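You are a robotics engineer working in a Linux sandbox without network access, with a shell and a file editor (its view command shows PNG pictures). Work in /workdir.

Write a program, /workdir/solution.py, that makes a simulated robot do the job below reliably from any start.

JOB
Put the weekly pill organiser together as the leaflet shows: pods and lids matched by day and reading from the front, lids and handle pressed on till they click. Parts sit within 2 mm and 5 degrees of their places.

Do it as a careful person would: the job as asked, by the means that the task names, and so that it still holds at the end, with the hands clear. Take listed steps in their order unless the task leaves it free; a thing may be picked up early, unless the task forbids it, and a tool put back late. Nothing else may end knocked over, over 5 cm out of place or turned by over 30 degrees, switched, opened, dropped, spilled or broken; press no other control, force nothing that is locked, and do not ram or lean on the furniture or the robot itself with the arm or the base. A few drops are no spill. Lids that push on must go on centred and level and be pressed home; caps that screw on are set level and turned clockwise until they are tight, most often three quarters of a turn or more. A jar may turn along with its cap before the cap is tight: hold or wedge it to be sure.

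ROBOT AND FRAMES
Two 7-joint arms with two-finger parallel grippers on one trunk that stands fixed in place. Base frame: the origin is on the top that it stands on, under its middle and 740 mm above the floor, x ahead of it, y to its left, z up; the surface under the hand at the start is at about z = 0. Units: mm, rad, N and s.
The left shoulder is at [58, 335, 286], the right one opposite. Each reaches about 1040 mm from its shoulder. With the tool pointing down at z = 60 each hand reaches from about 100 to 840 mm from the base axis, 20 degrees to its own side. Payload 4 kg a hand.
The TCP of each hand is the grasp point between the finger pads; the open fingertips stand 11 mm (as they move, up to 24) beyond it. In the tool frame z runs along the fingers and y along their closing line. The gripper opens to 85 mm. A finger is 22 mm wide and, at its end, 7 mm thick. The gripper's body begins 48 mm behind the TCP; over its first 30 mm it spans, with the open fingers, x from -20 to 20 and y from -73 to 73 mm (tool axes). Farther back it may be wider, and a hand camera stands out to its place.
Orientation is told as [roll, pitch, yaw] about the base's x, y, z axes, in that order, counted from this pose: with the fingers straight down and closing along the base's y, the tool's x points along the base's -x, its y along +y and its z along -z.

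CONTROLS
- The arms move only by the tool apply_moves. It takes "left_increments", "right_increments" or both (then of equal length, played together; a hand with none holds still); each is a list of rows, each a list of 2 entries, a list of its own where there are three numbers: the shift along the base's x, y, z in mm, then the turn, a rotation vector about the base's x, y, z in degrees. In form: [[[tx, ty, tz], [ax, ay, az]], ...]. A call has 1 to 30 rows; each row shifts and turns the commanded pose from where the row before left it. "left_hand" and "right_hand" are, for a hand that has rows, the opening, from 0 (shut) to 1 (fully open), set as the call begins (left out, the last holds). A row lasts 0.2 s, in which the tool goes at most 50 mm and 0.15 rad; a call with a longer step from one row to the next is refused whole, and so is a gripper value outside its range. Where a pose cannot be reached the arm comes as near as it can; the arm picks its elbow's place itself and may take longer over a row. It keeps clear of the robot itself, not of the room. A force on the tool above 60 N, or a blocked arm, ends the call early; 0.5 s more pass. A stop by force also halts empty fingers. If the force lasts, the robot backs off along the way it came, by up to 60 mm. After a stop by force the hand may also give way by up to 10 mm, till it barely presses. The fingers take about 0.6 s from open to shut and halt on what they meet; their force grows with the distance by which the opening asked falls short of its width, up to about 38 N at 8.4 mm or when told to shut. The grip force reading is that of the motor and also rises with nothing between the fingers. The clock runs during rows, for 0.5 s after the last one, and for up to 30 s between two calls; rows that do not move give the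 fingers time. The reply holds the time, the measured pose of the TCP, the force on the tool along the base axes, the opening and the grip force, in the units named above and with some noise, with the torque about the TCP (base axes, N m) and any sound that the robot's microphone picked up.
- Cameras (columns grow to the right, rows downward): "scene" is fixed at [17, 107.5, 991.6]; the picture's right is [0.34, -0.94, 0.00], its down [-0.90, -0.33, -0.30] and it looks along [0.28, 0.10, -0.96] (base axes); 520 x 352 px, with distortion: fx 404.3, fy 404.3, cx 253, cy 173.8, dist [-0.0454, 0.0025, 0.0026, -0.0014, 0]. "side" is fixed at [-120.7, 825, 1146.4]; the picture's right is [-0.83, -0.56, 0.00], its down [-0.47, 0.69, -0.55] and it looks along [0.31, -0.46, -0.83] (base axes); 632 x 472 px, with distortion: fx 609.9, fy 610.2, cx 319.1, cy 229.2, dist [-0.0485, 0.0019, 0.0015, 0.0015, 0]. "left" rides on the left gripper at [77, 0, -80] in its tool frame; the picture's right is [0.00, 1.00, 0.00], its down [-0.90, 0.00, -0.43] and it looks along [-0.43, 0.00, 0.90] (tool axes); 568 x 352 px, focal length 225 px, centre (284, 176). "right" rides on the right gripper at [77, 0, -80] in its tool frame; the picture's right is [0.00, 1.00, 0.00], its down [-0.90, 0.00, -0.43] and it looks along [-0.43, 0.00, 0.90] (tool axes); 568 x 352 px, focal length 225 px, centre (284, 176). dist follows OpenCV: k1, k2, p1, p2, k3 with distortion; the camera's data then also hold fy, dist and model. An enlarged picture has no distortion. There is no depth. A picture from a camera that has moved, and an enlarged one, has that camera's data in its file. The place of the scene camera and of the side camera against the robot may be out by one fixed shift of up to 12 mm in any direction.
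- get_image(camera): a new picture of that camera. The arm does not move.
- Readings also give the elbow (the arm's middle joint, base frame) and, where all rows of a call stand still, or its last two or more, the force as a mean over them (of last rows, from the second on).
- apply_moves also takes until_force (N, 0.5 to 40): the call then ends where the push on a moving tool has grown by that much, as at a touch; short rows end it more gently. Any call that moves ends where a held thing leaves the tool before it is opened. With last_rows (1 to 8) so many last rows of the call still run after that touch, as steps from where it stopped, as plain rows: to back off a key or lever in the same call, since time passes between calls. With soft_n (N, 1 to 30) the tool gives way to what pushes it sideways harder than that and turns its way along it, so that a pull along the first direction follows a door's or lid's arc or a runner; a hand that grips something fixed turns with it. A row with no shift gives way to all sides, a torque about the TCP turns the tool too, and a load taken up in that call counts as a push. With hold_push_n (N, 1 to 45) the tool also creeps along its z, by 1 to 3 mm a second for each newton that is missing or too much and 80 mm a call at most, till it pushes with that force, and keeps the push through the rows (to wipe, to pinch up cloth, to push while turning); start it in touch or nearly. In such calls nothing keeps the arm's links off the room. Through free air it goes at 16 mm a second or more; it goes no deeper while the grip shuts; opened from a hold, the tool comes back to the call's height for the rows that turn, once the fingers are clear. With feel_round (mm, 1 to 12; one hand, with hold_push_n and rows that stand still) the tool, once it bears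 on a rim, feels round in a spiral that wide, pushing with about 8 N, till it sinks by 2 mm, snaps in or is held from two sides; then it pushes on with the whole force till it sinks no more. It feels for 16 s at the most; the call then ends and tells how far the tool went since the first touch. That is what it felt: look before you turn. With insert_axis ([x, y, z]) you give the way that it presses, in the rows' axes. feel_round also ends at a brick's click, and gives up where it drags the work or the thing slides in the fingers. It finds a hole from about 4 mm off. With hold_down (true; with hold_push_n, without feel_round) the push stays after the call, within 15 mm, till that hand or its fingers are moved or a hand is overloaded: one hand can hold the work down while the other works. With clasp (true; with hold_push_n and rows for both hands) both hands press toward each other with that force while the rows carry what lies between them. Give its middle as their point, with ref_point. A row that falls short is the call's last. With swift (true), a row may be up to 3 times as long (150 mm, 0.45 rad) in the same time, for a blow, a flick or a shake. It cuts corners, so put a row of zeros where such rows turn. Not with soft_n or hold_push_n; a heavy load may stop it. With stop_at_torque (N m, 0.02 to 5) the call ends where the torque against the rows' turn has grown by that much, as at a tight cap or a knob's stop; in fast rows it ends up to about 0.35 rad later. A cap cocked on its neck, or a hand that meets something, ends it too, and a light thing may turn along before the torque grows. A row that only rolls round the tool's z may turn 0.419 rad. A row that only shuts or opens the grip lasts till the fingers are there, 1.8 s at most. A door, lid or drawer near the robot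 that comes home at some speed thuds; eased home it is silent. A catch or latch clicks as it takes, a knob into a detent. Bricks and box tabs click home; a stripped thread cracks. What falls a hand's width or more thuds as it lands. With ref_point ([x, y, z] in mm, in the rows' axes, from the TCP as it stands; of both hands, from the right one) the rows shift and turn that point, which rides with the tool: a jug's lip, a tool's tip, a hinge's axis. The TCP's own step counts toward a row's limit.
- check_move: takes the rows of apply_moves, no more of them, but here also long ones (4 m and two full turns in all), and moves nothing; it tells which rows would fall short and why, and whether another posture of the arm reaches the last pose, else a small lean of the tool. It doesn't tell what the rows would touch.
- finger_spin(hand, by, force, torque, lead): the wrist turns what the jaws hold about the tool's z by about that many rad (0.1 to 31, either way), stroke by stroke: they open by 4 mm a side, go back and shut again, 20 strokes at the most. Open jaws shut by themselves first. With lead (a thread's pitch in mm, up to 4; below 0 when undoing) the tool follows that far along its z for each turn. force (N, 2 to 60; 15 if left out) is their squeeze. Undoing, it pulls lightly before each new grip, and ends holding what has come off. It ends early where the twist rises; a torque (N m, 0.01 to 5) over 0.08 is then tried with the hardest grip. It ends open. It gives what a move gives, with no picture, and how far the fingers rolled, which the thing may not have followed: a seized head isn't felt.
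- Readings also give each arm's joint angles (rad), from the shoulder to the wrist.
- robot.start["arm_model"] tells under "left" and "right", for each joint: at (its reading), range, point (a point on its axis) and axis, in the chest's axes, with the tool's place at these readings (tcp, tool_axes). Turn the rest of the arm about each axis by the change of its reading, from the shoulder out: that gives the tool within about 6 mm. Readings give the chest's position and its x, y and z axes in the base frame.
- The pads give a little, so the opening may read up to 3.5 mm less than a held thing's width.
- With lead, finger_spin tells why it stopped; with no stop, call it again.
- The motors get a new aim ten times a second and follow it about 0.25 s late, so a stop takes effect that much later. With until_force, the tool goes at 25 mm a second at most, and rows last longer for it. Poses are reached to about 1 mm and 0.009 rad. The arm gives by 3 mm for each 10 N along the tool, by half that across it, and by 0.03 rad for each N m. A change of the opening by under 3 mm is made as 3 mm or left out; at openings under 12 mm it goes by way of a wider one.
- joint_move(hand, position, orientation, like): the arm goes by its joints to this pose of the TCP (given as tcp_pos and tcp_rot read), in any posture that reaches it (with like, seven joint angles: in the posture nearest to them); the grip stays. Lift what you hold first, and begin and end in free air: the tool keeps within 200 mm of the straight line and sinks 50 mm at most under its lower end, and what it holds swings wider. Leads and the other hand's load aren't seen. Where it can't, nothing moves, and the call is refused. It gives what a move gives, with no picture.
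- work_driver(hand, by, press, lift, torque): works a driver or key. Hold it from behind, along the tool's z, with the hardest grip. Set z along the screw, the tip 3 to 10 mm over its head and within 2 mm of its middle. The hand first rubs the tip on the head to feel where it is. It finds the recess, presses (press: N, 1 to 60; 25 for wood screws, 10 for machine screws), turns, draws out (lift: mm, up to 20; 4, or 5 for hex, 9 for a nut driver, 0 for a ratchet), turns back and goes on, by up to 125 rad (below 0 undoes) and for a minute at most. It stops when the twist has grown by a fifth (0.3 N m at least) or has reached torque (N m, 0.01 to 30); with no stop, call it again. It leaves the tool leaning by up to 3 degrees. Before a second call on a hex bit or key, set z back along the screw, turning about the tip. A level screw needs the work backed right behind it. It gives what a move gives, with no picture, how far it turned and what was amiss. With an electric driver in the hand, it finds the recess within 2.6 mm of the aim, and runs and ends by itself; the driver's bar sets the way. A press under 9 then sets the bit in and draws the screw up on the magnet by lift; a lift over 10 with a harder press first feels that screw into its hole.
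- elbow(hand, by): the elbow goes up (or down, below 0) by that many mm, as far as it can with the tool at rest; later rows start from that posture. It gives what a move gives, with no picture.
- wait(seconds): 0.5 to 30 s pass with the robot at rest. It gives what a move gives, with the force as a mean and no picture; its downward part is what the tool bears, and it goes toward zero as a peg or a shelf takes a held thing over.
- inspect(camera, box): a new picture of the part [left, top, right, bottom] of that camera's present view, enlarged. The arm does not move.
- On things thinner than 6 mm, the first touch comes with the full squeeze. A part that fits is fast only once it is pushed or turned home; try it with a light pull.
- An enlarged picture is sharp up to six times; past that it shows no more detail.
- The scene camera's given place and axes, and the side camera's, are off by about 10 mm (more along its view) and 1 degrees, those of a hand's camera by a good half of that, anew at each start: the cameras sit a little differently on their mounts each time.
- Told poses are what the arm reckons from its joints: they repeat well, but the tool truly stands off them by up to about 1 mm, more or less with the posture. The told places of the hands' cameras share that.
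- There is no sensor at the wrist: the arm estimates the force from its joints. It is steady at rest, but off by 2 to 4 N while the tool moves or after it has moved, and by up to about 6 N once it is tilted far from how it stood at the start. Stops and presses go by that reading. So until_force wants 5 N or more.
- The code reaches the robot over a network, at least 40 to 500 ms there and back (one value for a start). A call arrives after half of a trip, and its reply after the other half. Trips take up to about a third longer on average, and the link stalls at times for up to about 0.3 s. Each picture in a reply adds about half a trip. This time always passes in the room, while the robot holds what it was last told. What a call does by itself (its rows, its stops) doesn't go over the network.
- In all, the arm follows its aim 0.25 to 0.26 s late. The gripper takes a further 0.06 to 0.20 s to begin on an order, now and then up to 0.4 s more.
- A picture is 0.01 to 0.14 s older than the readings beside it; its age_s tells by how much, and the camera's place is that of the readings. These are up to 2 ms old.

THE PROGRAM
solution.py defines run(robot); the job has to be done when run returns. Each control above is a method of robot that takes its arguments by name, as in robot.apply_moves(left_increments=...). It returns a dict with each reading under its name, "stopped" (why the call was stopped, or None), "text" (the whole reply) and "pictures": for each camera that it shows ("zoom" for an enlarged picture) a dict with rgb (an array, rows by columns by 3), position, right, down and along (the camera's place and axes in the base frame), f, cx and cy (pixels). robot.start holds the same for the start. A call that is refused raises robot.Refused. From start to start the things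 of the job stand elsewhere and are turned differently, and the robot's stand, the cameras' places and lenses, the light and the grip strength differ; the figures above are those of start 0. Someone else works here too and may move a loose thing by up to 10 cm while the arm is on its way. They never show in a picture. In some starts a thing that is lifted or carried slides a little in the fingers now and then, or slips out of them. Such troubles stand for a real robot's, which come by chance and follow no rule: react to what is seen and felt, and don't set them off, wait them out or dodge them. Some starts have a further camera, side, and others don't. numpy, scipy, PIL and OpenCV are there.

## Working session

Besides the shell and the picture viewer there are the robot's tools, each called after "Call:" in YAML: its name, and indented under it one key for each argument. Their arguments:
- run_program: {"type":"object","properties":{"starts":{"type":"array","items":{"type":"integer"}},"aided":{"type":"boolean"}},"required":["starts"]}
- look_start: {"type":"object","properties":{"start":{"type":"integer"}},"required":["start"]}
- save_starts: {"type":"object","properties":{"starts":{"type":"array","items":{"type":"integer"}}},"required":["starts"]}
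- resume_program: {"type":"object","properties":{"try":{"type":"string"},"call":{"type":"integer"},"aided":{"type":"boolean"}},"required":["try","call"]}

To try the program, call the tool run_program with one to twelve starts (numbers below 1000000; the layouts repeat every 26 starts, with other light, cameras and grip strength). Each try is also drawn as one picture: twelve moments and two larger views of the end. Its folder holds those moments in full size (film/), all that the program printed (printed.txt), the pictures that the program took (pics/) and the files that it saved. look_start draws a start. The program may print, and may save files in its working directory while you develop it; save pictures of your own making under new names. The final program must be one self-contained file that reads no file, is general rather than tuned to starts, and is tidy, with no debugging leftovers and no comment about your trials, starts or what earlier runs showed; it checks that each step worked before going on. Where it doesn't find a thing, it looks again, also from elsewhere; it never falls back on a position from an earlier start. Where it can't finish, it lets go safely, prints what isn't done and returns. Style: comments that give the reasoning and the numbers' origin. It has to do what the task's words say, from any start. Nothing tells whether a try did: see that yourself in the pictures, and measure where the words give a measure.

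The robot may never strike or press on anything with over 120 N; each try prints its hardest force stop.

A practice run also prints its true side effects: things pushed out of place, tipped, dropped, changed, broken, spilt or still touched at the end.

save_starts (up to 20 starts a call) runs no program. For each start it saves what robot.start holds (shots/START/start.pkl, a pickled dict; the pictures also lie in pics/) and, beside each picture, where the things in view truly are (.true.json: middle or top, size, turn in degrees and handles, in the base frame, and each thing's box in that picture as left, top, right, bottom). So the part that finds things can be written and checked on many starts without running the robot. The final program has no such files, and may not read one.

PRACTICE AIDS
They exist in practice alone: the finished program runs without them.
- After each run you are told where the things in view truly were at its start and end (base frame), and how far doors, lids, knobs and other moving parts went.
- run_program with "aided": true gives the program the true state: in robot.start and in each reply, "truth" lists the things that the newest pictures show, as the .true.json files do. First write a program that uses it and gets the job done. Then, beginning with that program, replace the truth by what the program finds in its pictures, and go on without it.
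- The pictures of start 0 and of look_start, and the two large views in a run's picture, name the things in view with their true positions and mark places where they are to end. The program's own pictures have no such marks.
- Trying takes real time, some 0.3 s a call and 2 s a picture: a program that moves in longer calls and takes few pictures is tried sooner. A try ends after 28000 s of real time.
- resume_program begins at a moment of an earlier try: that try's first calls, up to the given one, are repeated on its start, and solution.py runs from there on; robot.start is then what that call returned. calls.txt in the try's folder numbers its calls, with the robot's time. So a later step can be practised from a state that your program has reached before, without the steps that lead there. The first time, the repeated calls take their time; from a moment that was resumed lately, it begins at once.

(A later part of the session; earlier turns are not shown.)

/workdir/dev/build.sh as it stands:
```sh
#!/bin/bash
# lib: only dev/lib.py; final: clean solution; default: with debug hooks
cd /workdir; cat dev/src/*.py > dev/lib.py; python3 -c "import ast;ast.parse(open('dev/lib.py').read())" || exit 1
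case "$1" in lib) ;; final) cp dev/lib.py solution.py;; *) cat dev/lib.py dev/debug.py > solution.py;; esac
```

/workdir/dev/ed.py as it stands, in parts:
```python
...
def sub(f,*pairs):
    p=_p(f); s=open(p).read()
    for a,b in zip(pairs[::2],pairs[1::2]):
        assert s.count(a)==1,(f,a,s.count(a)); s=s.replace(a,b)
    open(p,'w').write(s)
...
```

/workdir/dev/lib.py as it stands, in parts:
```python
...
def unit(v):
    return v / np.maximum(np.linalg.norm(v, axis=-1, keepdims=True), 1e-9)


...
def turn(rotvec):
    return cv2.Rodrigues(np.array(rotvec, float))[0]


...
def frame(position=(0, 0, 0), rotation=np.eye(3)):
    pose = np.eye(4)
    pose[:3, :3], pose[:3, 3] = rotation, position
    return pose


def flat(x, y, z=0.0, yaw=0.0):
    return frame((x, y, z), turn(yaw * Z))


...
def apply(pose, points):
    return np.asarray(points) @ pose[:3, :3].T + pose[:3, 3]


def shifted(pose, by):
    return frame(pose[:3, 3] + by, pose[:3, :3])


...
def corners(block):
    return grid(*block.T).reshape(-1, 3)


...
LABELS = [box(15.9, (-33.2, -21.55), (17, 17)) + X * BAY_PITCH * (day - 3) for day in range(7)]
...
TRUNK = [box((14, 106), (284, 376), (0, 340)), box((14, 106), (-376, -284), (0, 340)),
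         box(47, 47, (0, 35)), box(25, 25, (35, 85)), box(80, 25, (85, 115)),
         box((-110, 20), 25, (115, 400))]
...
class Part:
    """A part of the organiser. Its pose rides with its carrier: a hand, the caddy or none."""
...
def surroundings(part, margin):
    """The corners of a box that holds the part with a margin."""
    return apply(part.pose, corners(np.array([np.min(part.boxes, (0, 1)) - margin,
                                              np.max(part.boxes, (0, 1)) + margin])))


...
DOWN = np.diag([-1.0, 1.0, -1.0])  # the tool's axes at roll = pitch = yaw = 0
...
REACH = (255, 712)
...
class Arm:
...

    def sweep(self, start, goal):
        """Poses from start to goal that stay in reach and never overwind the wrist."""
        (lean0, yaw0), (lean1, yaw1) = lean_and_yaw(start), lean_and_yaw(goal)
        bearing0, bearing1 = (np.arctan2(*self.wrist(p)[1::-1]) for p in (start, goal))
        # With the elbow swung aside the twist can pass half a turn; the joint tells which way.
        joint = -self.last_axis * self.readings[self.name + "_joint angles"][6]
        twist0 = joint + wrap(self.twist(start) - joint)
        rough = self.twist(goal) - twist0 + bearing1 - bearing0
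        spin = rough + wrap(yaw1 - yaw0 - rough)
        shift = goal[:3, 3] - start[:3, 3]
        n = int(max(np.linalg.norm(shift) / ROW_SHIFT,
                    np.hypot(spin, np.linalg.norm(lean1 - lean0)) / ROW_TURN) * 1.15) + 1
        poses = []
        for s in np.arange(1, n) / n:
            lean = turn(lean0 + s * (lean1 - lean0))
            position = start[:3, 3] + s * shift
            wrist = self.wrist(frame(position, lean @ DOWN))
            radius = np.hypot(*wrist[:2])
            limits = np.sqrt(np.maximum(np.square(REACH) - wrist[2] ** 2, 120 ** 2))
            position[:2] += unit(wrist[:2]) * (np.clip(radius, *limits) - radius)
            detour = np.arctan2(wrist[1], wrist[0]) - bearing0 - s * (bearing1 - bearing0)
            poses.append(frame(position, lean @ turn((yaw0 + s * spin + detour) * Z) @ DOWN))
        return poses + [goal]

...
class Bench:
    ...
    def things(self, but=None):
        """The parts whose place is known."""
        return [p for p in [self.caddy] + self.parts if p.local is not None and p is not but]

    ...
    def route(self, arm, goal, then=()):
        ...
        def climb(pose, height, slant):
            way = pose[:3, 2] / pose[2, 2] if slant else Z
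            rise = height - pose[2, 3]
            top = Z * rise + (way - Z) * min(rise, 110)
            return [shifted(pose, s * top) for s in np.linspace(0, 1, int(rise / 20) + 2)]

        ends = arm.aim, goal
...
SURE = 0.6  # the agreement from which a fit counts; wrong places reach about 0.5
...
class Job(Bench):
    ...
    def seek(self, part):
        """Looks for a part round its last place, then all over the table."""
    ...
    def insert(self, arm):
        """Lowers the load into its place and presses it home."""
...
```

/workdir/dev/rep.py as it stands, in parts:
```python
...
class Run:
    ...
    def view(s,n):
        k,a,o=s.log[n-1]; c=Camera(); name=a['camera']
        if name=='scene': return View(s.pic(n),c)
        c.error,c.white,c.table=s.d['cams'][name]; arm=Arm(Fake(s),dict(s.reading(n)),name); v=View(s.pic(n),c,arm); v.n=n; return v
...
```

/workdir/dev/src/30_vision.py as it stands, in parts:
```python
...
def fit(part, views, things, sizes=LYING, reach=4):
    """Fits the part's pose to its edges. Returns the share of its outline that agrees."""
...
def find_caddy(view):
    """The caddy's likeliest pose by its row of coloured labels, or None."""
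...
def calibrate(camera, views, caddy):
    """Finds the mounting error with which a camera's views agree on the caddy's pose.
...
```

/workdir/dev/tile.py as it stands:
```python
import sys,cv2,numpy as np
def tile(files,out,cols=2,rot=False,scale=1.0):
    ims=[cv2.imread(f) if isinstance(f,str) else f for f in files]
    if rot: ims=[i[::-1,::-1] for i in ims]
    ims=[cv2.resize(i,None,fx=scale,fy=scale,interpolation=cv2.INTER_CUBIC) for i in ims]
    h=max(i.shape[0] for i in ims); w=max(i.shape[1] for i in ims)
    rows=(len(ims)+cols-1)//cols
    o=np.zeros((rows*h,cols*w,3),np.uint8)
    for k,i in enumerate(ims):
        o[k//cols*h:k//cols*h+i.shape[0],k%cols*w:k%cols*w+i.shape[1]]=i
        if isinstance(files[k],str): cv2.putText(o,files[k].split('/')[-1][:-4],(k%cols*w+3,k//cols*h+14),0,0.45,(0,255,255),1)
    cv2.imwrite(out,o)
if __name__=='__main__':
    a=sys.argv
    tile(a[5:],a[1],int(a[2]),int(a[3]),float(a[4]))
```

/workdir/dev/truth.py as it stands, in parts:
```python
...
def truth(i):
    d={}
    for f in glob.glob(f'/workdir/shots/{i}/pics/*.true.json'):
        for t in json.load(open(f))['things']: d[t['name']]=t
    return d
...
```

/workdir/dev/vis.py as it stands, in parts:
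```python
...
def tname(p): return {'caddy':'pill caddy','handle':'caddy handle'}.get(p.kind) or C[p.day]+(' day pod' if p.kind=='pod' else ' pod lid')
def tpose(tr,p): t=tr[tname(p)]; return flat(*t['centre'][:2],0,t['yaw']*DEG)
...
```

```bash
cd /workdir/dev/src; cat 65_plan.py 70_job.py; cat ../rep.py ../ed.py
```

```text
# ------------------------------------------------------------- choosing grips

Grip = namedtuple("Grip", "tool width lean fits_seat")  # tool: its pose in the part's frame
Plan = namedtuple("Plan", "arm grip spot")  # spot: a pose on the table, or None for the seat

FINGER_ROOM = 10  # the fingers open this much wider than the part
APPROACH = 40  # the last picture is taken this far above a grip or a seat
# How far the pads reach down a part: those on a pod must end above the caddy, those on
# a lid above the pod, and the handle's bar goes well inside them.
BITE = {"pod": 12, "lid": 6.7, "handle": 16}


def grips_of(part):
    """The ways to take a part between two opposite faces, with the hand leaning or not."""
    low, high = part.boxes[0]
    pad = grid(np.linspace(-11, 11, 23), [0], np.linspace(-36, 0, 37)).reshape(-1, 3)
    grips = []
    for quarter, lean in itertools.product(range(4), (0, 12, -12, 24, -24, 35, -35, 45, -45)):
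        width = (high - low)[1 - quarter % 2]
        if width > 60:
            continue
        rotation = turn(quarter * np.pi / 2 * Z) @ turn(lean * DEG * Y) @ DOWN
        face = (pad + Z * tip_reach(width)) @ rotation.T
        face[:, 2] += (height := high[2] - BITE[part.kind] - face[:, 2].min())
        bearing = face[(face[:, 2] > low[2]) & (face[:, 2] < high[2])].mean(0)
        # Between their neighbours, pods and lids can only be held by their ends.
        grips.append(Grip(frame((*-bearing[:2], height), rotation), width, abs(lean),
                          quarter % 2 == 0))
    return grips


class Planner:
    """Chooses the arm and grip for a part, and a stop on the table if no one grip will do."""

    STOP_COST = 30  # in degrees of lean, like the other costs

    def __init__(self, bench, part):
        self.bench, self.part = bench, part
        self.seat = bench.caddy.pose @ part.seat
        self.verdicts = {}

    def cost(self, arm, grip, place):
        """How awkward a grip is with the part at a place; inf if it is ruled out."""
        poses = [shifted(place @ grip.tool, Z * rise) for rise in (0, 15, APPROACH)]
        if not (arm.reaches(poses[0]) and arm.reaches(poses[-1])):
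            return np.inf
        spare = self.bench.clearance(poses, grip.width + FINGER_ROOM, but=self.part)
        if spare < -1:
            return np.inf
        span = np.linalg.norm(arm.wrist(poses[0]))
        return (3 * max(0, 4 - spare) + 40 * max(0, -spare) + 0.3 * max(0, REACH[0] + 15 - span)
                + 1.2 * arm.twist(poses[0]) ** 2)

    def confirmed(self, arm, grip, place):
        """Whether the robot itself finds the grip possible, with the other arm aside."""
        goal = place @ grip.tool
        key = arm.name, goal.tobytes()
        if key not in self.verdicts:
            self.bench.engage(arm)
            legs = self.bench.route(arm, shifted(goal, Z * APPROACH), [goal])
            self.verdicts[key] = bool(legs)
        return self.verdicts[key]

    def spots(self):
        """Some free spots on the table, roomy and near the part's way."""
        points = grid(np.arange(60, 600, 15), np.arange(-660, 661, 15), [12]).reshape(-1, 3)
        room = self.bench.free_around(points, self.part)
        detour = sum(np.linalg.norm(points - p[:3, 3], axis=1) for p in (self.part.pose, self.seat))
        spans = [np.linalg.norm((points - arm.shoulder)[:, :2], axis=1) for arm in self.bench.arms]
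        shared = (np.min(spans, 0) > REACH[0]) & (np.max(spans, 0) < REACH[1] - 20)
        score = np.where(room > 42, 8 * np.minimum(room, 70) - detour + 400 * shared, -np.inf)
        for _ in range(8):
            if score.max() > -np.inf:
                spot = points[score.argmax()]
                score[np.linalg.norm(points - spot, axis=1) < 50] = -np.inf
                yield spot

    def stopover(self, takes, arm, grip):
        """A plan that leaves the part where this arm can take it with this grip."""
        for spot in self.spots():
            options = []
            for yaw in np.arange(12) * 30 * DEG:
                place = flat(*spot[:2], 0, yaw)
                onward = self.cost(arm, grip, place)
                if onward < 12:
                    options += [(cost + onward + self.cost(first, hold, place), Plan(first, hold, place))
                                for cost, first, hold in takes]
            for cost, plan in sorted(options, key=lambda option: option[0])[:2]:
                if cost < np.inf and self.confirmed(*plan) and self.confirmed(arm, grip, plan.spot):
                    return plan
        return None

    def choose(self):
        pairs = list(itertools.product(self.bench.arms, grips_of(self.part)))
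        takes, options = [], []
        for arm, grip in pairs:
            take = self.cost(arm, grip, self.part.pose) + 3 * (arm is not self.bench.active)
            takes.append((take + 0.5 * grip.lean, arm, grip))
            if grip.fits_seat:
                put = self.cost(arm, grip, self.seat) + grip.lean
                options += [(put + take, arm, grip, False),
                            (put + self.STOP_COST, arm, grip, True)]
        takes.sort(key=lambda take: take[0])
        for cost, arm, grip, with_stop in sorted(options, key=lambda option: option[0]):
            if cost == np.inf or not self.confirmed(arm, grip, self.seat):
                continue
            if with_stop:
                possible = (take for take in takes if take[0] < np.inf
                            and self.confirmed(*take[1:], self.part.pose))
                plan = self.stopover(list(itertools.islice(possible, 2)), arm, grip)
            else:
                plan = self.confirmed(arm, grip, self.part.pose) and Plan(arm, grip, None)
            if plan:
                return plan
        raise Trouble("no grip is free")


# -------------------------------------------------------------------- the job

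# Where each hand looks from (y to its own side): first, and when something is missing.
SURVEY = ((220, 570), (540, 400), (560, 80), (230, 130))
FURTHER = ((400, -100), (100, 80), (520, 250), (420, 650), (50, 620))
SURE = 0.6  # the agreement from which a fit counts; wrong places reach about 0.5
# Expected corrections of a pose (x, y, z, roll, pitch, yaw), for close pictures.
STANDING = (5, 5, 0.7, 0, 0, 0.1)  # the arm's own height is good to about 1 mm
GRIPPED = (1.5, 1, 0.3, 0, 0.004, 0.01)
SLID = (4, 1, 4, 0, 0.15, 0.01)  # between flat pads a part can only slide and pitch
SEATED = (3, 3, 5, 0.05, 0.05, 0.05)
PRESS = {"pod": 10, "lid": 28, "handle": 38}  # push fits take up to 24 N


class Job(Bench):
    """Finds the parts and puts them together."""

    def tour(self, spots):
        """Yields pictures from high above these spots, by either hand."""
        for arm in list(self.arms):
            self.engage(arm)
            for x, y in spots:
                if self.station(arm, x, arm.side * y):
                    yield arm.look()

    def survey(self):
        """Maps the table, calibrates the hand cameras and finds the parts."""
        overhead = Camera()
        views = [arm.first_view for arm in self.arms]
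        # Uncalibrated, the scene camera may be 30 mm off on the table, a hand's 15 mm.
        self.room.carve(View(self.robot.start["pictures"]["scene"], overhead), 12)
        for view in views:
            self.room.carve(view, 8)
        self.room.explain(trunk_distance, 35)
        for spots in (SURVEY, FURTHER):
            for view in self.tour(spots):
                views.append(view)
                self.room.carve(view, 8)
            for arm in self.arms:
                calibrate(arm.camera, views, self.caddy)
            if self.caddy.local is not None:
                break
        else:
            raise Trouble("the caddy is nowhere to be seen")
        for arm in list(self.arms):
            views += self.circle_caddy(arm)
            self.room.carve(View(self.robot.get_image(camera="scene")["pictures"]["scene"],
                                 overhead), 12)
            if calibrate(arm.camera, views, self.caddy) < 2:
                raise Trouble(f"the {arm.name} camera can't be calibrated on the caddy")
        for view in views:
            self.room.carve(view)
        self.room.explain(self.caddy.distance)
        for part in self.parts[-1:] + self.parts[:-1]:  # tall things first: they hide low ones
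            self.find(part, views[2:])
        for part in self.parts:
            if part.local is None:
                self.seek(part)

    def circle_caddy(self, arm):
        """Pictures of the caddy with the hand turned in different directions.

        The camera's mounting error turns with the hand and the caddy doesn't.
        """
        views = []

        def new(view):
            return all(gap(view.told, other.told)[1] > 80 * DEG for other in views)

        labels = apply(self.caddy.pose, [label.mean(0) for label in LABELS[2:5]])
        for height in (190, 140, 190, 140):
            if self.face(arm, labels, height, new, self.caddy):
                views.append(arm.look())
        return views

    def find(self, part, views):
        """Searches whole pictures for a part; tells whether it is there."""
        others = self.things(part)
        if part.kind == "caddy":
            places = find_caddy_in(views, others)
        else:
            places = (find_handle if part.kind == "handle" else find_coloured)(part, views, others)
        places = [place for place in places if place[0] > SURE]
        if places:
            # Of things that look alike, the one nearest to the work is the part.
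            near = self.caddy.pose if part.local is None else part.pose
            part.pose = max(places, key=lambda place: place[0] - gap(place[1], near)[0] / 1200)[1]
            self.room.explain(part.distance)
        return bool(places)

    def track(self, part, views, sizes=STANDING):
        """Refines a part's pose if the pictures show it about there."""
        before = part.pose
        if part.carrier is None:
            part.pose = grounded(part)
        if fit(part, views, self.things(), sizes) > SURE:
            return True
        part.pose = before
        return False

    def seek(self, part):
        """Looks for a part round its last place, then all over the table."""
        def pictures():
            eyes = []
            for height in (200, 260, HIGH) * (part.local is not None):
                arm = self.face_anew(part.centre[None] + 40 * Z, height, eyes, part)
                if arm:
                    yield arm.look()
            yield from self.tour(SURVEY + FURTHER)

        if not any(self.find(part, [view]) for view in pictures()):
            raise Trouble(f"the {part.name} is nowhere to be seen")

    def face_anew(self, points, height, eyes, part, wanted=lambda view: True):
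        """Takes either camera to a place that is not among the eyes so far; returns its arm."""
        def fresh(view):
            return wanted(view) and all(np.linalg.norm(view.eye - eye) > 90 for eye in eyes)

        for arm in list(self.arms):
            if self.face(arm, points, height, fresh, part):
                eyes.append(arm.view_from(arm.pose).eye)
                return arm
        return None

    def read(self, part):
        """Looks closely at a pod or lid and turns its pose so that the front is right."""
        def shows_print(view):
            toward = unit(apply(inverse(part.pose), view.eye))
            return abs(toward[1]) > 0.4 if part.kind == "pod" else toward[2] > 0.75

        eyes = []
        for _ in range(6):
            points = apply(part.pose, grid([-14, 0, 14], [-26, 26], [14]).reshape(-1, 3))
            arm = self.face_anew(points, 170, eyes, part, shows_print)
            view = arm and arm.look(surroundings(part, 12))
            if not view or not self.track(part, [view]):
                self.seek(part)
                eyes.clear()
            elif vote := front_vote(part, view, self.things()):
                part.pose = part.pose @ flat(0, 0, 0, np.pi * (vote < 0))
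                part.was_read = True
                return
        raise Trouble("its print can't be read")

    def take(self, arm, part, grip):
        """Picks a part up, with a last look just before the fingers go down."""
        self.engage(arm)
        planned = part.pose
        arm.set_opening(grip.width + FINGER_ROOM)
        self.travel(arm, shifted(planned @ grip.tool, Z * APPROACH))
        view = arm.look()
        if not self.track(part, [view]) or gap(part.pose, planned)[0] > 8:
            self.lose(part)
            raise Trouble("it is no longer where it was")
        goal = part.pose @ grip.tool
        arm.follow([shifted(goal, Z * (BITE[part.kind] + 8))], step=12)
        if arm.lower(goal[2, 3]) > 2:
            self.lose(part)
            raise Trouble("the fingers met something on their way down")
        arm.set_opening(0)
        if abs(arm.opening - grip.width) > 4:
            self.lose(part)
            raise Trouble(f"the fingers shut to {arm.opening:.0f} mm")
        part.hand_to(arm)
        arm.load = part
        # The pads have centred and squared it.
        part.local = frame(part.local[:3, 3] * (1, 0, 1), grip.tool[:3, :3].T)
        arm.rise(APPROACH)

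    def lose(self, part):
        part.in_doubt, part.was_read = True, False

    def measure_load(self, arm, views):
        """Fits the load's pose in the fingers."""
        part, taken = arm.load, arm.load.pose
        if not self.track(part, views, SLID):
            raise Trouble("it doesn't sit in the fingers as it was taken")
        change = inverse(taken) @ part.pose
        # One picture tells depth and pitch to 0.5 mm and 1 degree: less than the grip does.
        if abs(change[2, 3]) < 1.2 and abs(rotvec_of(change)[1]) < 2.5 * DEG and part.day is not None:
            part.pose = taken
            self.track(part, views, GRIPPED)

    def release(self, arm, carrier):
        part, arm.load = arm.load, None
        part.hand_to(carrier)
        arm.set_opening(arm.opening + FINGER_ROOM)
        arm.rise(APPROACH)

    def set_down(self, arm, spot):
        part = arm.load
        self.travel(arm, shifted(spot @ inverse(part.local), Z * APPROACH))
        self.measure_load(arm, [arm.look(surroundings(part, 8))])
        goal = spot @ inverse(part.local)
        arm.follow([shifted(goal, Z * 10)], step=12)
        arm.lower(goal[2, 3] - 1.5)
        self.release(arm, None)

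    def line_up(self, arm):
        """Holds the load over its place, measures both and returns the tool's pose at the seat."""
        part = arm.load
        pod = self.parts[part.day] if part.kind == "lid" else None

        def goal():
            seat = self.caddy.pose @ part.seat
            if pod:  # it has a little play in its bay
                seat = flat(*pod.centre[:2], seat[2, 3], yaw_of(pod.pose))
            return seat @ inverse(part.local)

        for _ in range(4):
            expected = goal()
            aside = -20 * unit(expected[:3, 0] * (1, 1, 0)) * bool(pod)  # to uncover the pod
            self.travel(arm, shifted(expected, Z * APPROACH + aside))
            views = [arm.look()]
            if part.day is not None:
                views.append(arm.look(np.concatenate([surroundings(p, 6) for p in (part, pod) if p])))
            self.measure_load(arm, views[-1:])
            if not self.track(self.caddy, views[:1]):
                self.seek(self.caddy)
            elif pod and not self.track(pod, views[-1:], (1, 1, 0, 0, 0, 0.02)):
                raise Trouble("its pod can't be made out")
            elif gap(expected, goal())[0] < 5 and gap(expected, goal())[1] < 4 * DEG:
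                return goal()
        raise Trouble("it can't be lined up with its place")

    def insert(self, arm):
        """Lowers the load into its place and presses it home."""
        part = arm.load
        for _ in range(3):
            goal = self.line_up(arm)
            snaps = arm.snaps

            def above():
                return arm.pose[2, 3] - goal[2, 3]

            arm.follow([shifted(goal, Z * APPROACH)], [shifted(goal, Z * (10 if part.kind == "lid" else 20))], step=12)
            arm.lower(goal[2, 3] - 3)
            print("   touch", part.name, round(above(), 2), (inverse(goal) @ arm.pose)[:2, 3].round(2))
            if above() > 2.8:  # it stands on the rim
                arm.press(PRESS["pod"], feel_round=3)
                print("   felt", round(above(), 2), (inverse(goal) @ arm.pose)[:2, 3].round(2))
            if part.kind != "pod" and above() < 2.8:
                arm.press(PRESS[part.kind])
                print("   pressed", round(above(), 2), arm.snaps - snaps, arm.readings[arm.name + "_force"])
            if above() < 1.5 and (part.kind == "pod" or arm.snaps > snaps):
                self.release(arm, self.caddy)
                return
            arm.rise(APPROACH)
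        raise Trouble("it doesn't go in")

    def is_seated(self, part, views):
        self.track(self.caddy, views[:1])
        if not self.track(part, views[-1:], SEATED):
            return False
        distance, angle = gap(part.local, part.seat)
        print("   seated", part.name, (part.local - part.seat)[:3, 3].round(2), (rotvec_of(part.local) / DEG).round(1))
        return distance < 2 and angle < 5 * DEG

    def install(self, part):
        for _ in range(8):
            try:
                if part.in_doubt or part.local is None:
                    self.seek(part)
                    part.in_doubt = False
                if part.day is not None and not part.was_read:
                    self.read(part)
                arm, grip, spot = Planner(self, part).choose()
                print(part.name, arm.name, grip.width, grip.lean, spot is not None and spot[:2, 3], arm.readings["t"])
                self.take(arm, part, grip)
                if spot is not None:
                    self.set_down(arm, spot)
                    continue
                self.insert(arm)
                self.is_seated(part, [arm.look(), arm.look(surroundings(part, 8))])
                return
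            except Trouble as trouble:
                print(f"{part.name}: {trouble}")
                self.recover(part)
                if "no grip" in str(trouble): break
        raise Trouble(f"the {part.name} could not be put in")

    def recover(self, part):
        arm = self.active
        if arm.load and arm.opening > 12:
            raise Trouble("still holding")
        if arm.load:
            part.hand_to(None)
            part.pose, arm.load = grounded(part), None
            self.lose(part)
        if arm.pose[2, 3] < 100:
            arm.set_opening(arm.opening + FINGER_ROOM)
            arm.rise(APPROACH)


def run(robot):
    job = Job(robot)
    try:
        job.survey()
        for part in job.parts:
            job.install(part)
    except Trouble as trouble:
        print("Not finished:", trouble)
    job.park(job.active)
import pickle,sys,glob,time
sys.path.insert(0,'/workdir/dev')
from vis import *
import lib
class Stop(Exception): pass
class Run:
    def __init__(s,name):
        s.dir=sorted(glob.glob(f'/workdir/runs/*{name}'))[-1]; s.s=int(s.dir.split('start')[-1])
        s.d=pickle.load(open(s.dir+'/log.pkl','rb')); s.log=s.d['log']; s.ev=s.d['ev']
        s.start=s.d.get('start') or pickle.load(open(f'/workdir/shots/{s.s}/start.pkl','rb'))
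        for c,p in s.start['pictures'].items():
            if 'rgb' not in p: p['rgb']=cv2.imread(f'{s.dir}/pics/000_{c}.png')[:,:,::-1].copy()
    def pic(s,n):
        k,a,o=s.log[n-1]; p=dict(list(o['pictures'].values())[0])
        F=sorted((int(f.split('/')[-1].split('_')[0]),f) for f in glob.glob(f'{s.dir}/pics/*.png') if '/000_' not in f)
        p['rgb']=cv2.imread(F[s.pics().index(n)][1])[:,:,::-1].copy(); return p
    def reading(s,n):
        for k,a,o in s.log[:n][::-1]:
            if o and 'left_tcp_pos' in o: return o
        return s.start
    def job(s,n=None):
        r=Fake(s); j=Job(r)
        for a in j.arms: a.camera.error,a.camera.white,a.camera.table=s.d['cams'][a.name]
        j.room.taken=np.unpackbits(s.d['taken'])[:j.room.taken.size].reshape(j.room.taken.shape).astype(bool)
        poses=s.d['poses']
        if n:
            e=[e for e in s.ev if e['n']<=n]
            if e: poses=e[-1]['things']
            j.arms[0].readings.update(s.reading(n))
            for a in j.arms: a.aim=a.pose
        for k,d,T in poses:
            for p in [j.caddy]+j.parts:
                if (p.kind,p.day)==(k,d): p.pose=T
        return j
    def view(s,n):
        k,a,o=s.log[n-1]; c=Camera(); name=a['camera']
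        if name=='scene': return View(s.pic(n),c)
        c.error,c.white,c.table=s.d['cams'][name]; arm=Arm(Fake(s),dict(s.reading(n)),name); v=View(s.pic(n),c,arm); v.n=n; return v
    def event(s,e):
        P=[]
        for k,d,T in e['things']:
            p=Part(k,d); p.pose=T; P.append(p)
            if (k,d)==(e['kind'],e['day']): me=p
        return me,P,[s.view(v[0]) for v in e['views']]
    def pics(s,a=0,b=10**9): return [i+1 for i,(k,_,o) in enumerate(s.log) if k in('get_image','inspect') and o and a<=i+1<=b]
class Fake:
    Refused=Stop
    def __init__(s,run): s.start=run.start
    def check_move(s,**k): return {'text':''}
def roommap(j,k=5):
    j.room.distance(np.zeros((1,3))); solid=j.room.fields[0]<0
    h=np.where(solid.any(2),solid.shape[2]-solid[:,:,::-1].argmax(2),0)
    im=cv2.applyColorMap((h*9).astype(np.uint8),cv2.COLORMAP_JET); im[h==0]=255; im[j.room.fields[1]<0]//=3
    im=cv2.resize(im,None,fx=k,fy=k,interpolation=cv2.INTER_NEAREST)
    for p in j.things():
        q=(surroundings(p,0)[:,:2]-j.room.cells[0,0,0,:2])/10*k+k/2
        cv2.polylines(im,[cv2.convexHull(q[:,::-1].astype(np.int32))],True,(0,140,0),1)
    return im[::-1,::-1][8*k:-10*k]
import glob
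def _p(f): return glob.glob('/workdir/dev/src/'+f+'*')[0] if f[0].isdigit() else '/workdir/dev/'+f
def sub(f,*pairs):
    p=_p(f); s=open(p).read()
    for a,b in zip(pairs[::2],pairs[1::2]):
        assert s.count(a)==1,(f,a,s.count(a)); s=s.replace(a,b)
    open(p,'w').write(s)
def span(f,a,b,new):
    """replace from text a up to (not including) text b (None: end)"""
    p=_p(f); s=open(p).read(); assert s.count(a)==1,(f,a,s.count(a)); i=s.index(a); j=s.index(b,i+1) if b else len(s)
    open(p,'w').write(s[:i]+new+s[j:])
```

View /workdir/start0/pics/000_scene.png

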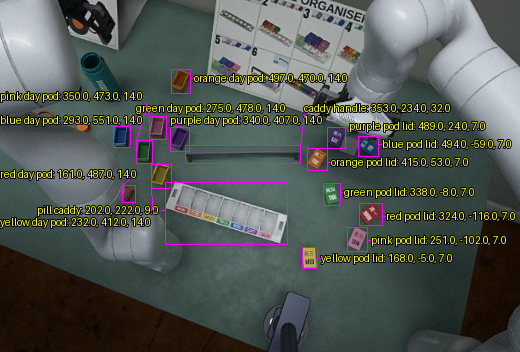

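```bash
cd /workdir/dev; cat > /tmp/q.py <<'E'
import sys; sys.path.insert(0,'/workdir/dev')
from rep import *
import re,collections
for name in ('009_start21','009_start15'):
    r=Run(name); c=collections.Counter(); ex={}
    for i,(k,a,o) in enumerate(r.log):
        if k=='check_move' and o:
            t=re.sub(r'-?\d+(\.\d+)?','N',o['text']); c[t]+=1; ex[t]=(i+1,len(list(a.values())[0]),o['text'])
    for t,n in c.most_common(7): print(name,n,ex[t][:2],repr(ex[t][2][:700]))
E
python3 /tmp/q.py
```

```text
009_start21 150 (560, 12) 'right hand would fall short: row 1 (row 1: joint 4, 6 at its end (1 is at the shoulder); short by 25.0 mm and 0.0 rad; another posture of the arm reaches the last pose)'
009_start21 150 (561, 13) 'right hand would fall short: row 1, 2 (row 1: joint 4, 6 at its end (1 is at the shoulder); short by 94.0 mm and 0.0 rad; another posture of the arm reaches the last pose)'
009_start21 74 (575, 11) 'every row is in reach'
009_start21 7 (365, 23) 'left hand would fall short: row 13, 14, 15, 16, 17, 18, 19, 20, 21, 22, 23 (row 13: the arm would meet the other arm; short by 39.0 mm and 0.157 rad; no clear posture reaches the last pose from here; it does with the tool turned by [0.454, -0.262, 0.0] rad about the base axes)'
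009_start21 5 (433, 19) 'left hand would fall short: row 13, 14, 15, 16, 17, 18, 19 (row 13: the arm would meet the other arm; short by 38.0 mm and 0.122 rad; no clear posture reaches the last pose from here; it does with the tool turned by [0.244, 0.07, 0.0] rad about the base axes)'
009_start21 4 (353, 20) 'left hand would fall short: row 12, 13, 14, 15, 16, 17, 18, 19, 20 (row 12: the arm would meet the other arm; short by 26.0 mm and 0.087 rad; no clear posture reaches the last pose from here; it does with the tool turned by [0.524, 0.0, 0.0] rad about the base axes)'
009_start21 3 (270, 18) 'left hand would fall short: row 13, 14, 15, 16, 17, 18 (row 13: the arm would meet the other arm; short by 26.0 mm and 0.017 rad; no clear posture reaches the last pose from here; it does with the tool turned by [0.14, -0.209, 0.035] rad about the base axes)'
009_start15 37 (138, 18) 'every row is in reach'
009_start15 1 (44, 27) 'left hand would fall short: row 27 (row 27: the arm would meet the other arm; short by 60.0 mm and 0.0 rad; no clear posture reaches the last pose from here; it does with the tool turned by [0.122, 0.227, 0.0] rad about the base axes)'
009_start15 1 (74, 30) 'right hand would fall short: row 24, 25, 26, 27, 28, 29, 30 (row 24: joint 1 at its end (1 is at the shoulder); short by 31.0 mm and 0.227 rad; another posture of the arm reaches the last pose)'
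009_start15 1 (75, 30) 'right hand would fall short: row 22, 23, 24, 25, 26, 27, 28, 29, 30 (row 22: joint 1 at its end (1 is at the shoulder); short by 9.0 mm and 0.052 rad; another posture of the arm reaches the last pose)'
```

```bash
cd /workdir/dev; cat truth.py; cat vis.py; python3 truth.py | head -8 | cut -c1-400
```

```text
import json,glob
def truth(i):
    d={}
    for f in glob.glob(f'/workdir/shots/{i}/pics/*.true.json'):
        for t in json.load(open(f))['things']: d[t['name']]=t
    return d
if __name__=='__main__':
  for i in range(26):
    d=truth(i)
    def s(n):
        if n not in d: return '   ---   '
        t=d[n]; return '%4d,%4d,%4d'%(t['centre'][0],t['centre'][1],t['yaw'])+('!' if t['tilt'] else '')
    C='red orange yellow green blue purple pink'.split()
    print(i,'caddy',s('pill caddy'),d['pill caddy']['size'],'handle',s('caddy handle'),d['caddy handle']['size'], len(d))
    print('   pods',' | '.join(s(c+' day pod') for c in C))
    print('   lids',' | '.join(s(c+' pod lid') for c in C))
import pickle,sys,time
sys.path.insert(0,'/workdir/dev')
from lib import *
from tile import tile
np.set_printoptions(precision=2,suppress=True,linewidth=170)
C='red orange yellow green blue purple pink'.split()
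class FakeArm:
    def __init__(s,n): s.name=n; s.camera=Camera()
def load(s,calib=True):
    log,tr=pickle.load(open(f'/workdir/runs/007_start{s}/survey.pkl','rb'))
    arms={n:FakeArm(n) for n in('left','right')}; V=[]
    for p in log:
        a=arms[p['cam']]; a.pose=p['tool']; a.opening=p['opening']; v=View(p,a.camera,a); v.arm=a; v.tag=p['tag']; V.append(v)
    if calib:
        cal=pickle.load(open('/workdir/dev/cal.pkl','rb'))
        for a in arms.values(): a.camera.error,a.camera.white=cal[s,a.name]
    return arms,V,tr
def tname(p): return {'caddy':'pill caddy','handle':'caddy handle'}.get(p.kind) or C[p.day]+(' day pod' if p.kind=='pod' else ' pod lid')
def tpose(tr,p): t=tr[tname(p)]; return flat(*t['centre'][:2],0,t['yaw']*DEG)
def err(tr,p,pose=None):
    pose=p.pose if pose is None else pose; T=tpose(tr,p)
    return np.r_[(pose-T)[:2,3],wrap(2*(yaw_of(pose)-yaw_of(T)))/2/DEG]
def draw(v,parts,k=2,reach=1,things=None):
    im=cv2.resize(v.picture['rgb'][:,:,::-1],None,fx=k,fy=k,interpolation=cv2.INTER_CUBIC)
    for p in parts:
        e=Edges(p,v,things or parts,reach)
        for u,w,f in zip(v.project(apply(p.pose,e.points)),e.pixels,e.found):
            cv2.circle(im,tuple(np.round((u+.5)*k-.5).astype(int).tolist()),1,(255,255,0) if f else (0,0,255),-1)
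            if f: im[int(round((w[1]+.5)*k-.5))%im.shape[0],int(round((w[0]+.5)*k-.5))%im.shape[1]]=(255,0,255)
    return im
0 caddy  202, 222, -87 [296.0, 72.0, 17.0] handle  353, 234, 111 [284.0, 20.0, 64.0] 16
   pods  161, 487, -11 |  497, 470, -89 |  232, 412, -87 |  275, 478, -70 |  293, 551, -70 |  340, 407, -90 |  350, 473, -75
   lids  324,-116,-126 |  415,  53,-102 |  168,  -5, -68 |  338,  -8, -58 |  494, -59, -16 |  489,  24, -97 |  251,-102, -97
1 caddy  215, -55, 170 [296.0, 72.0, 17.0] handle  409,  15, -94 [284.0, 20.0, 64.0] 16
   pods  188, 294,-148 |  480, 233,  37 |  136, 154, -59 |  270, 285, -93 |  363, 338, -66 |  226, 101,-118 |  294, 198, -71
   lids  328,-285,-114 |  425,-171, -72 |  138,-164, -90 |  235,-175, -53 |  518,-236, -71 |  418,-269, -92 |  246,-314,   0
2 caddy  262, 182, -89 [296.0, 72.0, 17.0] handle  398, 235, -61 [284.0, 20.0, 64.0] 16
   pods  139, 472,-124 |  493, 489, -99 |  165, 329,-110 |  234, 488,-107 |  310, 541, -59 |  233, 424,-113 |  415, 453, -83Exception ignored on flushing sys.stdout:
BrokenPipeError: [Errno 32] Broken pipe
```

```bash
cd /workdir/dev; cat > /tmp/q.py <<'E'
import sys; sys.path.insert(0,'/workdir/dev')
from rep import *
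r=Run('009_start21')
first=[i for i,(k,a,o) in enumerate(r.log) if k=='check_move' and o and 'joint 4, 6' in o['text']][0]
for i in range(first-9,first+3):
    k,a,o=r.log[i]
    if k=='apply_moves' or k=='elbow': print(i+1,k,[x for x in a],o['right_tcp_pos'],o['right_tcp_rot'],o['right_joint angles'],o['right_elbow'])
    elif k=='check_move': print(i+1,k,np.array(list(a.values())[0][0]).ravel(),o['text'][:150])
    else: print(i+1,k)
print(np.array(r.start['arm_model']['right']['range']).T)
E
python3 /tmp/q.py
cat > plot.py <<'E'
from vis import *
from truth import truth
COL=[(0,0,220),(0,130,255),(0,220,240),(0,160,0),(220,80,0),(160,40,120),(190,150,255)]
ims=[]
for i in range(26):
    d=truth(i); im=np.full((175,330,3),255,np.uint8)
    f=lambda P:np.c_[165-P[:,1]/4,160-P[:,0]/4].astype(np.int32)
    for b in TRUNK[:5]: cv2.polylines(im,[cv2.convexHull(f(corners(b)))],True,(150,150,150))
    for y in(335,-335): cv2.circle(im,tuple(f(np.array([[58,y]]))[0].tolist()),235//4,(200,200,255))
    for p in [Part('caddy'),Part('handle')]+[Part(k,n) for k in('pod','lid') for n in range(7)]:
        if tname(p) not in d: continue
        p.pose=tpose(d,p); h=cv2.convexHull(f(surroundings(p,0)))
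        if p.kind=='lid': cv2.polylines(im,[h],True,COL[p.day])
        else: cv2.fillPoly(im,[h],(90,90,90) if p.kind=='handle' else (205,205,205) if p.kind=='caddy' else COL[p.day])
        if p.kind=='caddy':
            for n,l in enumerate(LABELS): cv2.fillPoly(im,[cv2.convexHull(f(apply(p.pose,corners(l))))],COL[n])
    cv2.putText(im,str(i),(3,16),0,.6,(0,0,0),2); im[-1]=0; im[:,-1]=0; ims.append(im)
ims+=[ims[0]*0+255]*4
cv2.imwrite('layouts.png',np.vstack([np.hstack(ims[k:k+5]) for k in range(0,30,5)]))
E
python3 plot.py
```

```text
196 apply_moves ['right_increments', 'until_force'] [291.3, 73.5, 41.5] [0.0, -0.002, -1.77] [0.531, 0.927, -0.864, 1.758, 0.888, 0.902, -0.424] [352.0, -168.0, 542.1]
197 apply_moves ['right_increments', 'right_hand'] [291.3, 73.5, 41.4] [0.0, -0.002, -1.77] [0.531, 0.927, -0.864, 1.758, 0.888, 0.902, -0.424] [352.0, -168.0, 542.1]
198 apply_moves ['right_increments'] [291.9, 72.6, 81.2] [0.0, -0.002, -1.77] [0.501, 0.862, -0.916, 1.733, 0.815, 0.976, -0.37] [341.0, -185.2, 563.1]
199 get_image
200 inspect
201 check_move [ 0.   0.  88.5  0.   0.   0. ] every row is in reach
202 apply_moves ['right_increments'] [362.7, 251.6, 169.9] [-0.002, 0.005, -2.618] [0.876, 1.044, -0.716, 0.754, 0.607, 1.485, -0.82] [296.7, -57.0, 501.0]
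203 elbow ['hand', 'by'] [358.5, 250.7, 164.9] [0.004, -0.007, -2.611] [0.958, 1.0, -0.426, 0.761, 0.356, 1.442, -0.719] [267.9, -45.0, 515.0]
204 inspect
205 check_move [  0.    0.  165.1   0.    0.    0. ] right hand would fall short: row 1 (row 1: joint 4, 6 at its end (1 is at the shoulder); short by 25.0 mm and 0.0 rad; another posture of the arm reac
206 check_move [  0.    0.  235.1   0.    0.    0. ] right hand would fall short: row 1, 2 (row 1: joint 4, 6 at its end (1 is at the shoulder); short by 94.0 mm and 0.0 rad; another posture of the arm r
207 check_move [  0.    0.  165.1   0.    0.    0. ] right hand would fall short: row 1 (row 1: joint 4, 6 at its end (1 is at the shoulder); short by 25.0 mm and 0.0 rad; another posture of the arm reac
[[-3.05 -2.2  -3.05  0.03 -3.05 -2.04 -3.05]
 [ 3.05  2.2   3.05  2.53  3.05  2.04  3.05]]
```

View /workdir/dev/layouts.png

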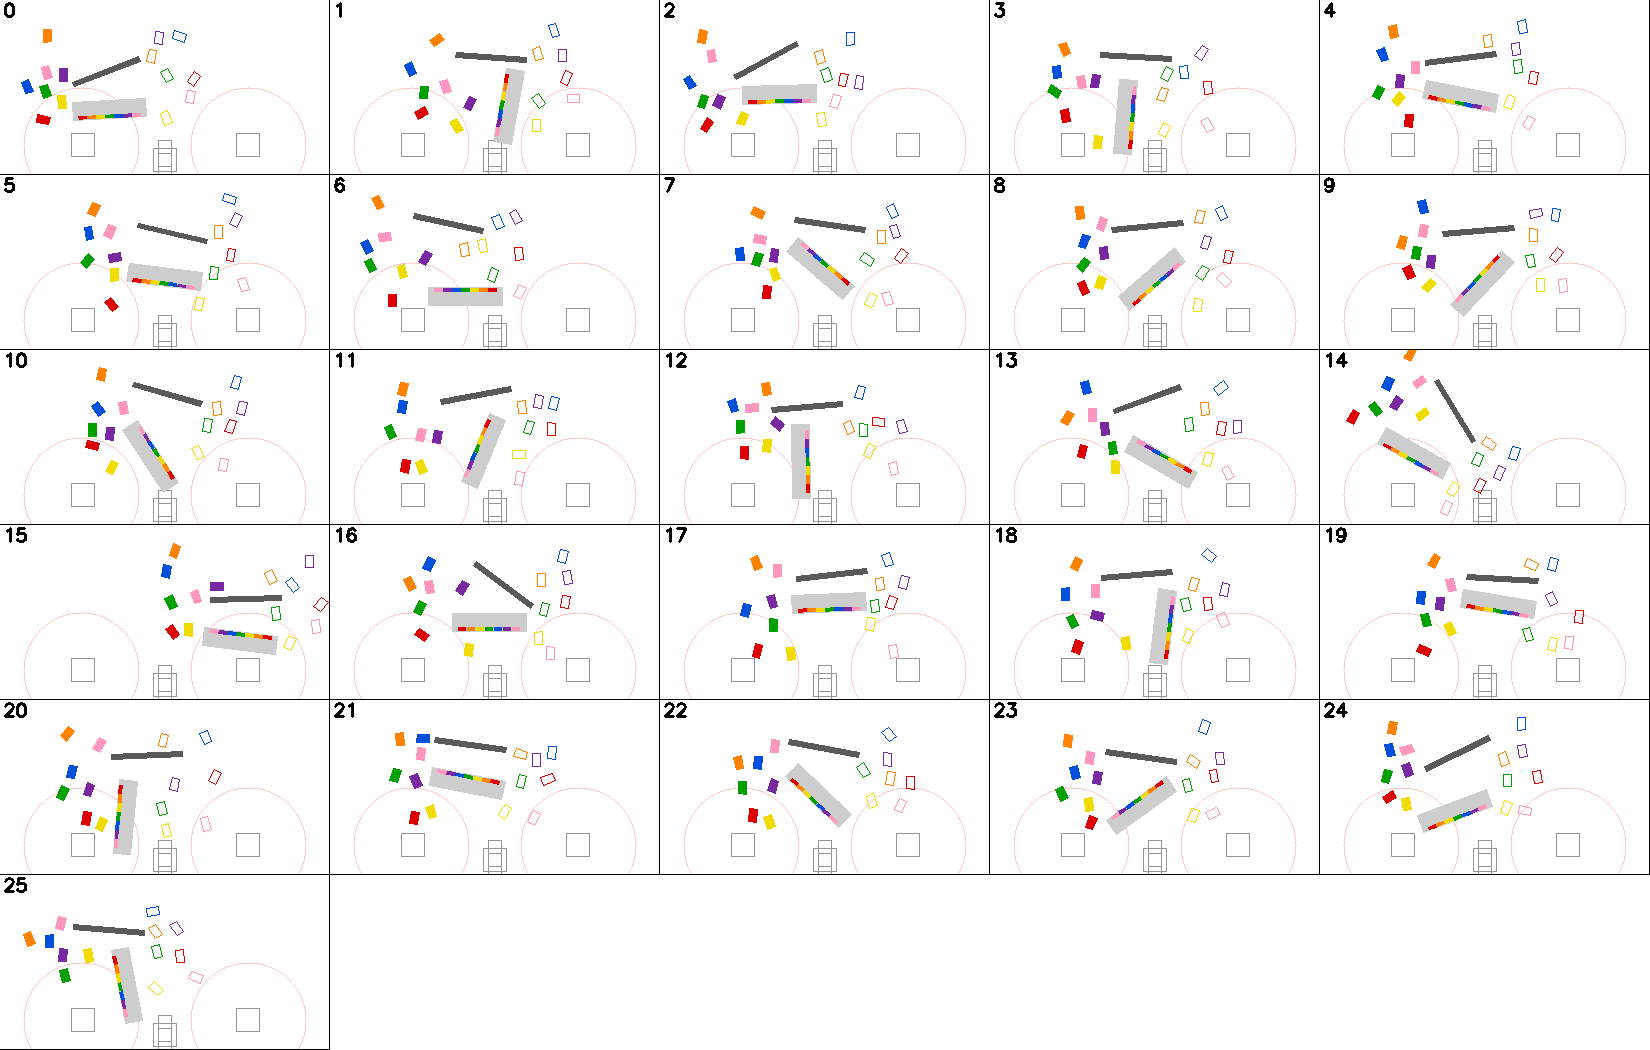

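```bash
cd /workdir/dev; cat > /tmp/e.py <<'E'
from ed import *
sub('50','''    def sweep(self, start, goal):''','''    def drawn_in(self, pose):
        """The pose, shifted level toward or away from the shoulder till it is in reach."""
        wrist = self.wrist(pose)
        radius = np.hypot(*wrist[:2])
        limits = np.sqrt(np.maximum(np.square(REACH) - wrist[2] ** 2, 120 ** 2)) + (0.1, -0.1)
        return shifted(pose, unit(wrist * (1, 1, 0)) * (np.clip(radius, *limits) - radius))

    def sweep(self, start, goal):''',
'''            position = start[:3, 3] + s * shift
            wrist = self.wrist(frame(position, lean @ DOWN))
            radius = np.hypot(*wrist[:2])
            limits = np.sqrt(np.maximum(np.square(REACH) - wrist[2] ** 2, 120 ** 2))
            position[:2] += unit(wrist[:2]) * (np.clip(radius, *limits) - radius)
            detour = np.arctan2(wrist[1], wrist[0]) - bearing0 - s * (bearing1 - bearing0)
            poses.append(frame(position, lean @ turn((yaw0 + s * spin + detour) * Z) @ DOWN))
''','''            pose = self.drawn_in(frame(start[:3, 3] + s * shift, lean @ DOWN))
            detour = np.arctan2(*self.wrist(pose)[1::-1]) - bearing0 - s * (bearing1 - bearing0)
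            poses.append(pose @ flat(0, 0, 0, -(yaw0 + s * spin + detour)))
''')
sub('60','''            top = Z * rise + (way - Z) * min(rise, 110)
            return [shifted(pose, s * top) for s in np.linspace(0, 1, int(rise / 20) + 2)]
''','''            top = arm.drawn_in(shifted(pose, Z * rise + (way - Z) * min(rise, 110)))
            return [shifted(pose, s * (top - pose)[:3, 3])
                    for s in np.linspace(0, 1, int(rise / 20) + 2)]
''')
sub('70','''        for part in self.parts:
            if part.local is None:
                self.seek(part)

    def circle_caddy(self, arm):''','''        for part in self.parts[-1:] + self.parts[:-1]:
            if part.local is None:
                self.seek(part)
        for arm in list(self.arms):  # with the handle's place known, the hands may come lower
            calibrate(arm.camera, views + self.circle_caddy(arm, (75, 75, 75)), self.caddy)

    def circle_caddy(self, arm, heights):''',
'views += self.circle_caddy(arm)','views += self.circle_caddy(arm, (190, 140, 190))',
'for height in (190, 140, 190, 140):','for height in heights:',
'''        if fit(part, views, self.things(), sizes) > SURE:
''','''        held = part.carrier in self.arms  # the pads' shadows spoil some of its edges
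        if fit(part, views, self.things(), sizes) > SURE - 0.15 * held:
''')
E
python3 /tmp/e.py 2>&1 || PYTHONPATH=. python3 /tmp/e.py
```

```text
Traceback (most recent call last):
  File "/tmp/e.py", line 1, in <module>
    from ed import *
ModuleNotFoundError: No module named 'ed'
```

```bash
cd /workdir/dev; cat > /tmp/e.py <<'E'
from ed import *
sub('30','''    for view in views:
        probe.pose = guess = find_caddy(view) if view.camera is camera else None
        if guess''','''    for view in (view for view in views if view.camera is camera):
        guess = find_caddy(view)
        probe.pose = guess = caddy.pose if guess is None else guess
        if guess''')
E
PYTHONPATH=. python3 /tmp/e.py; ./build.sh
```

```text
(no output)
```

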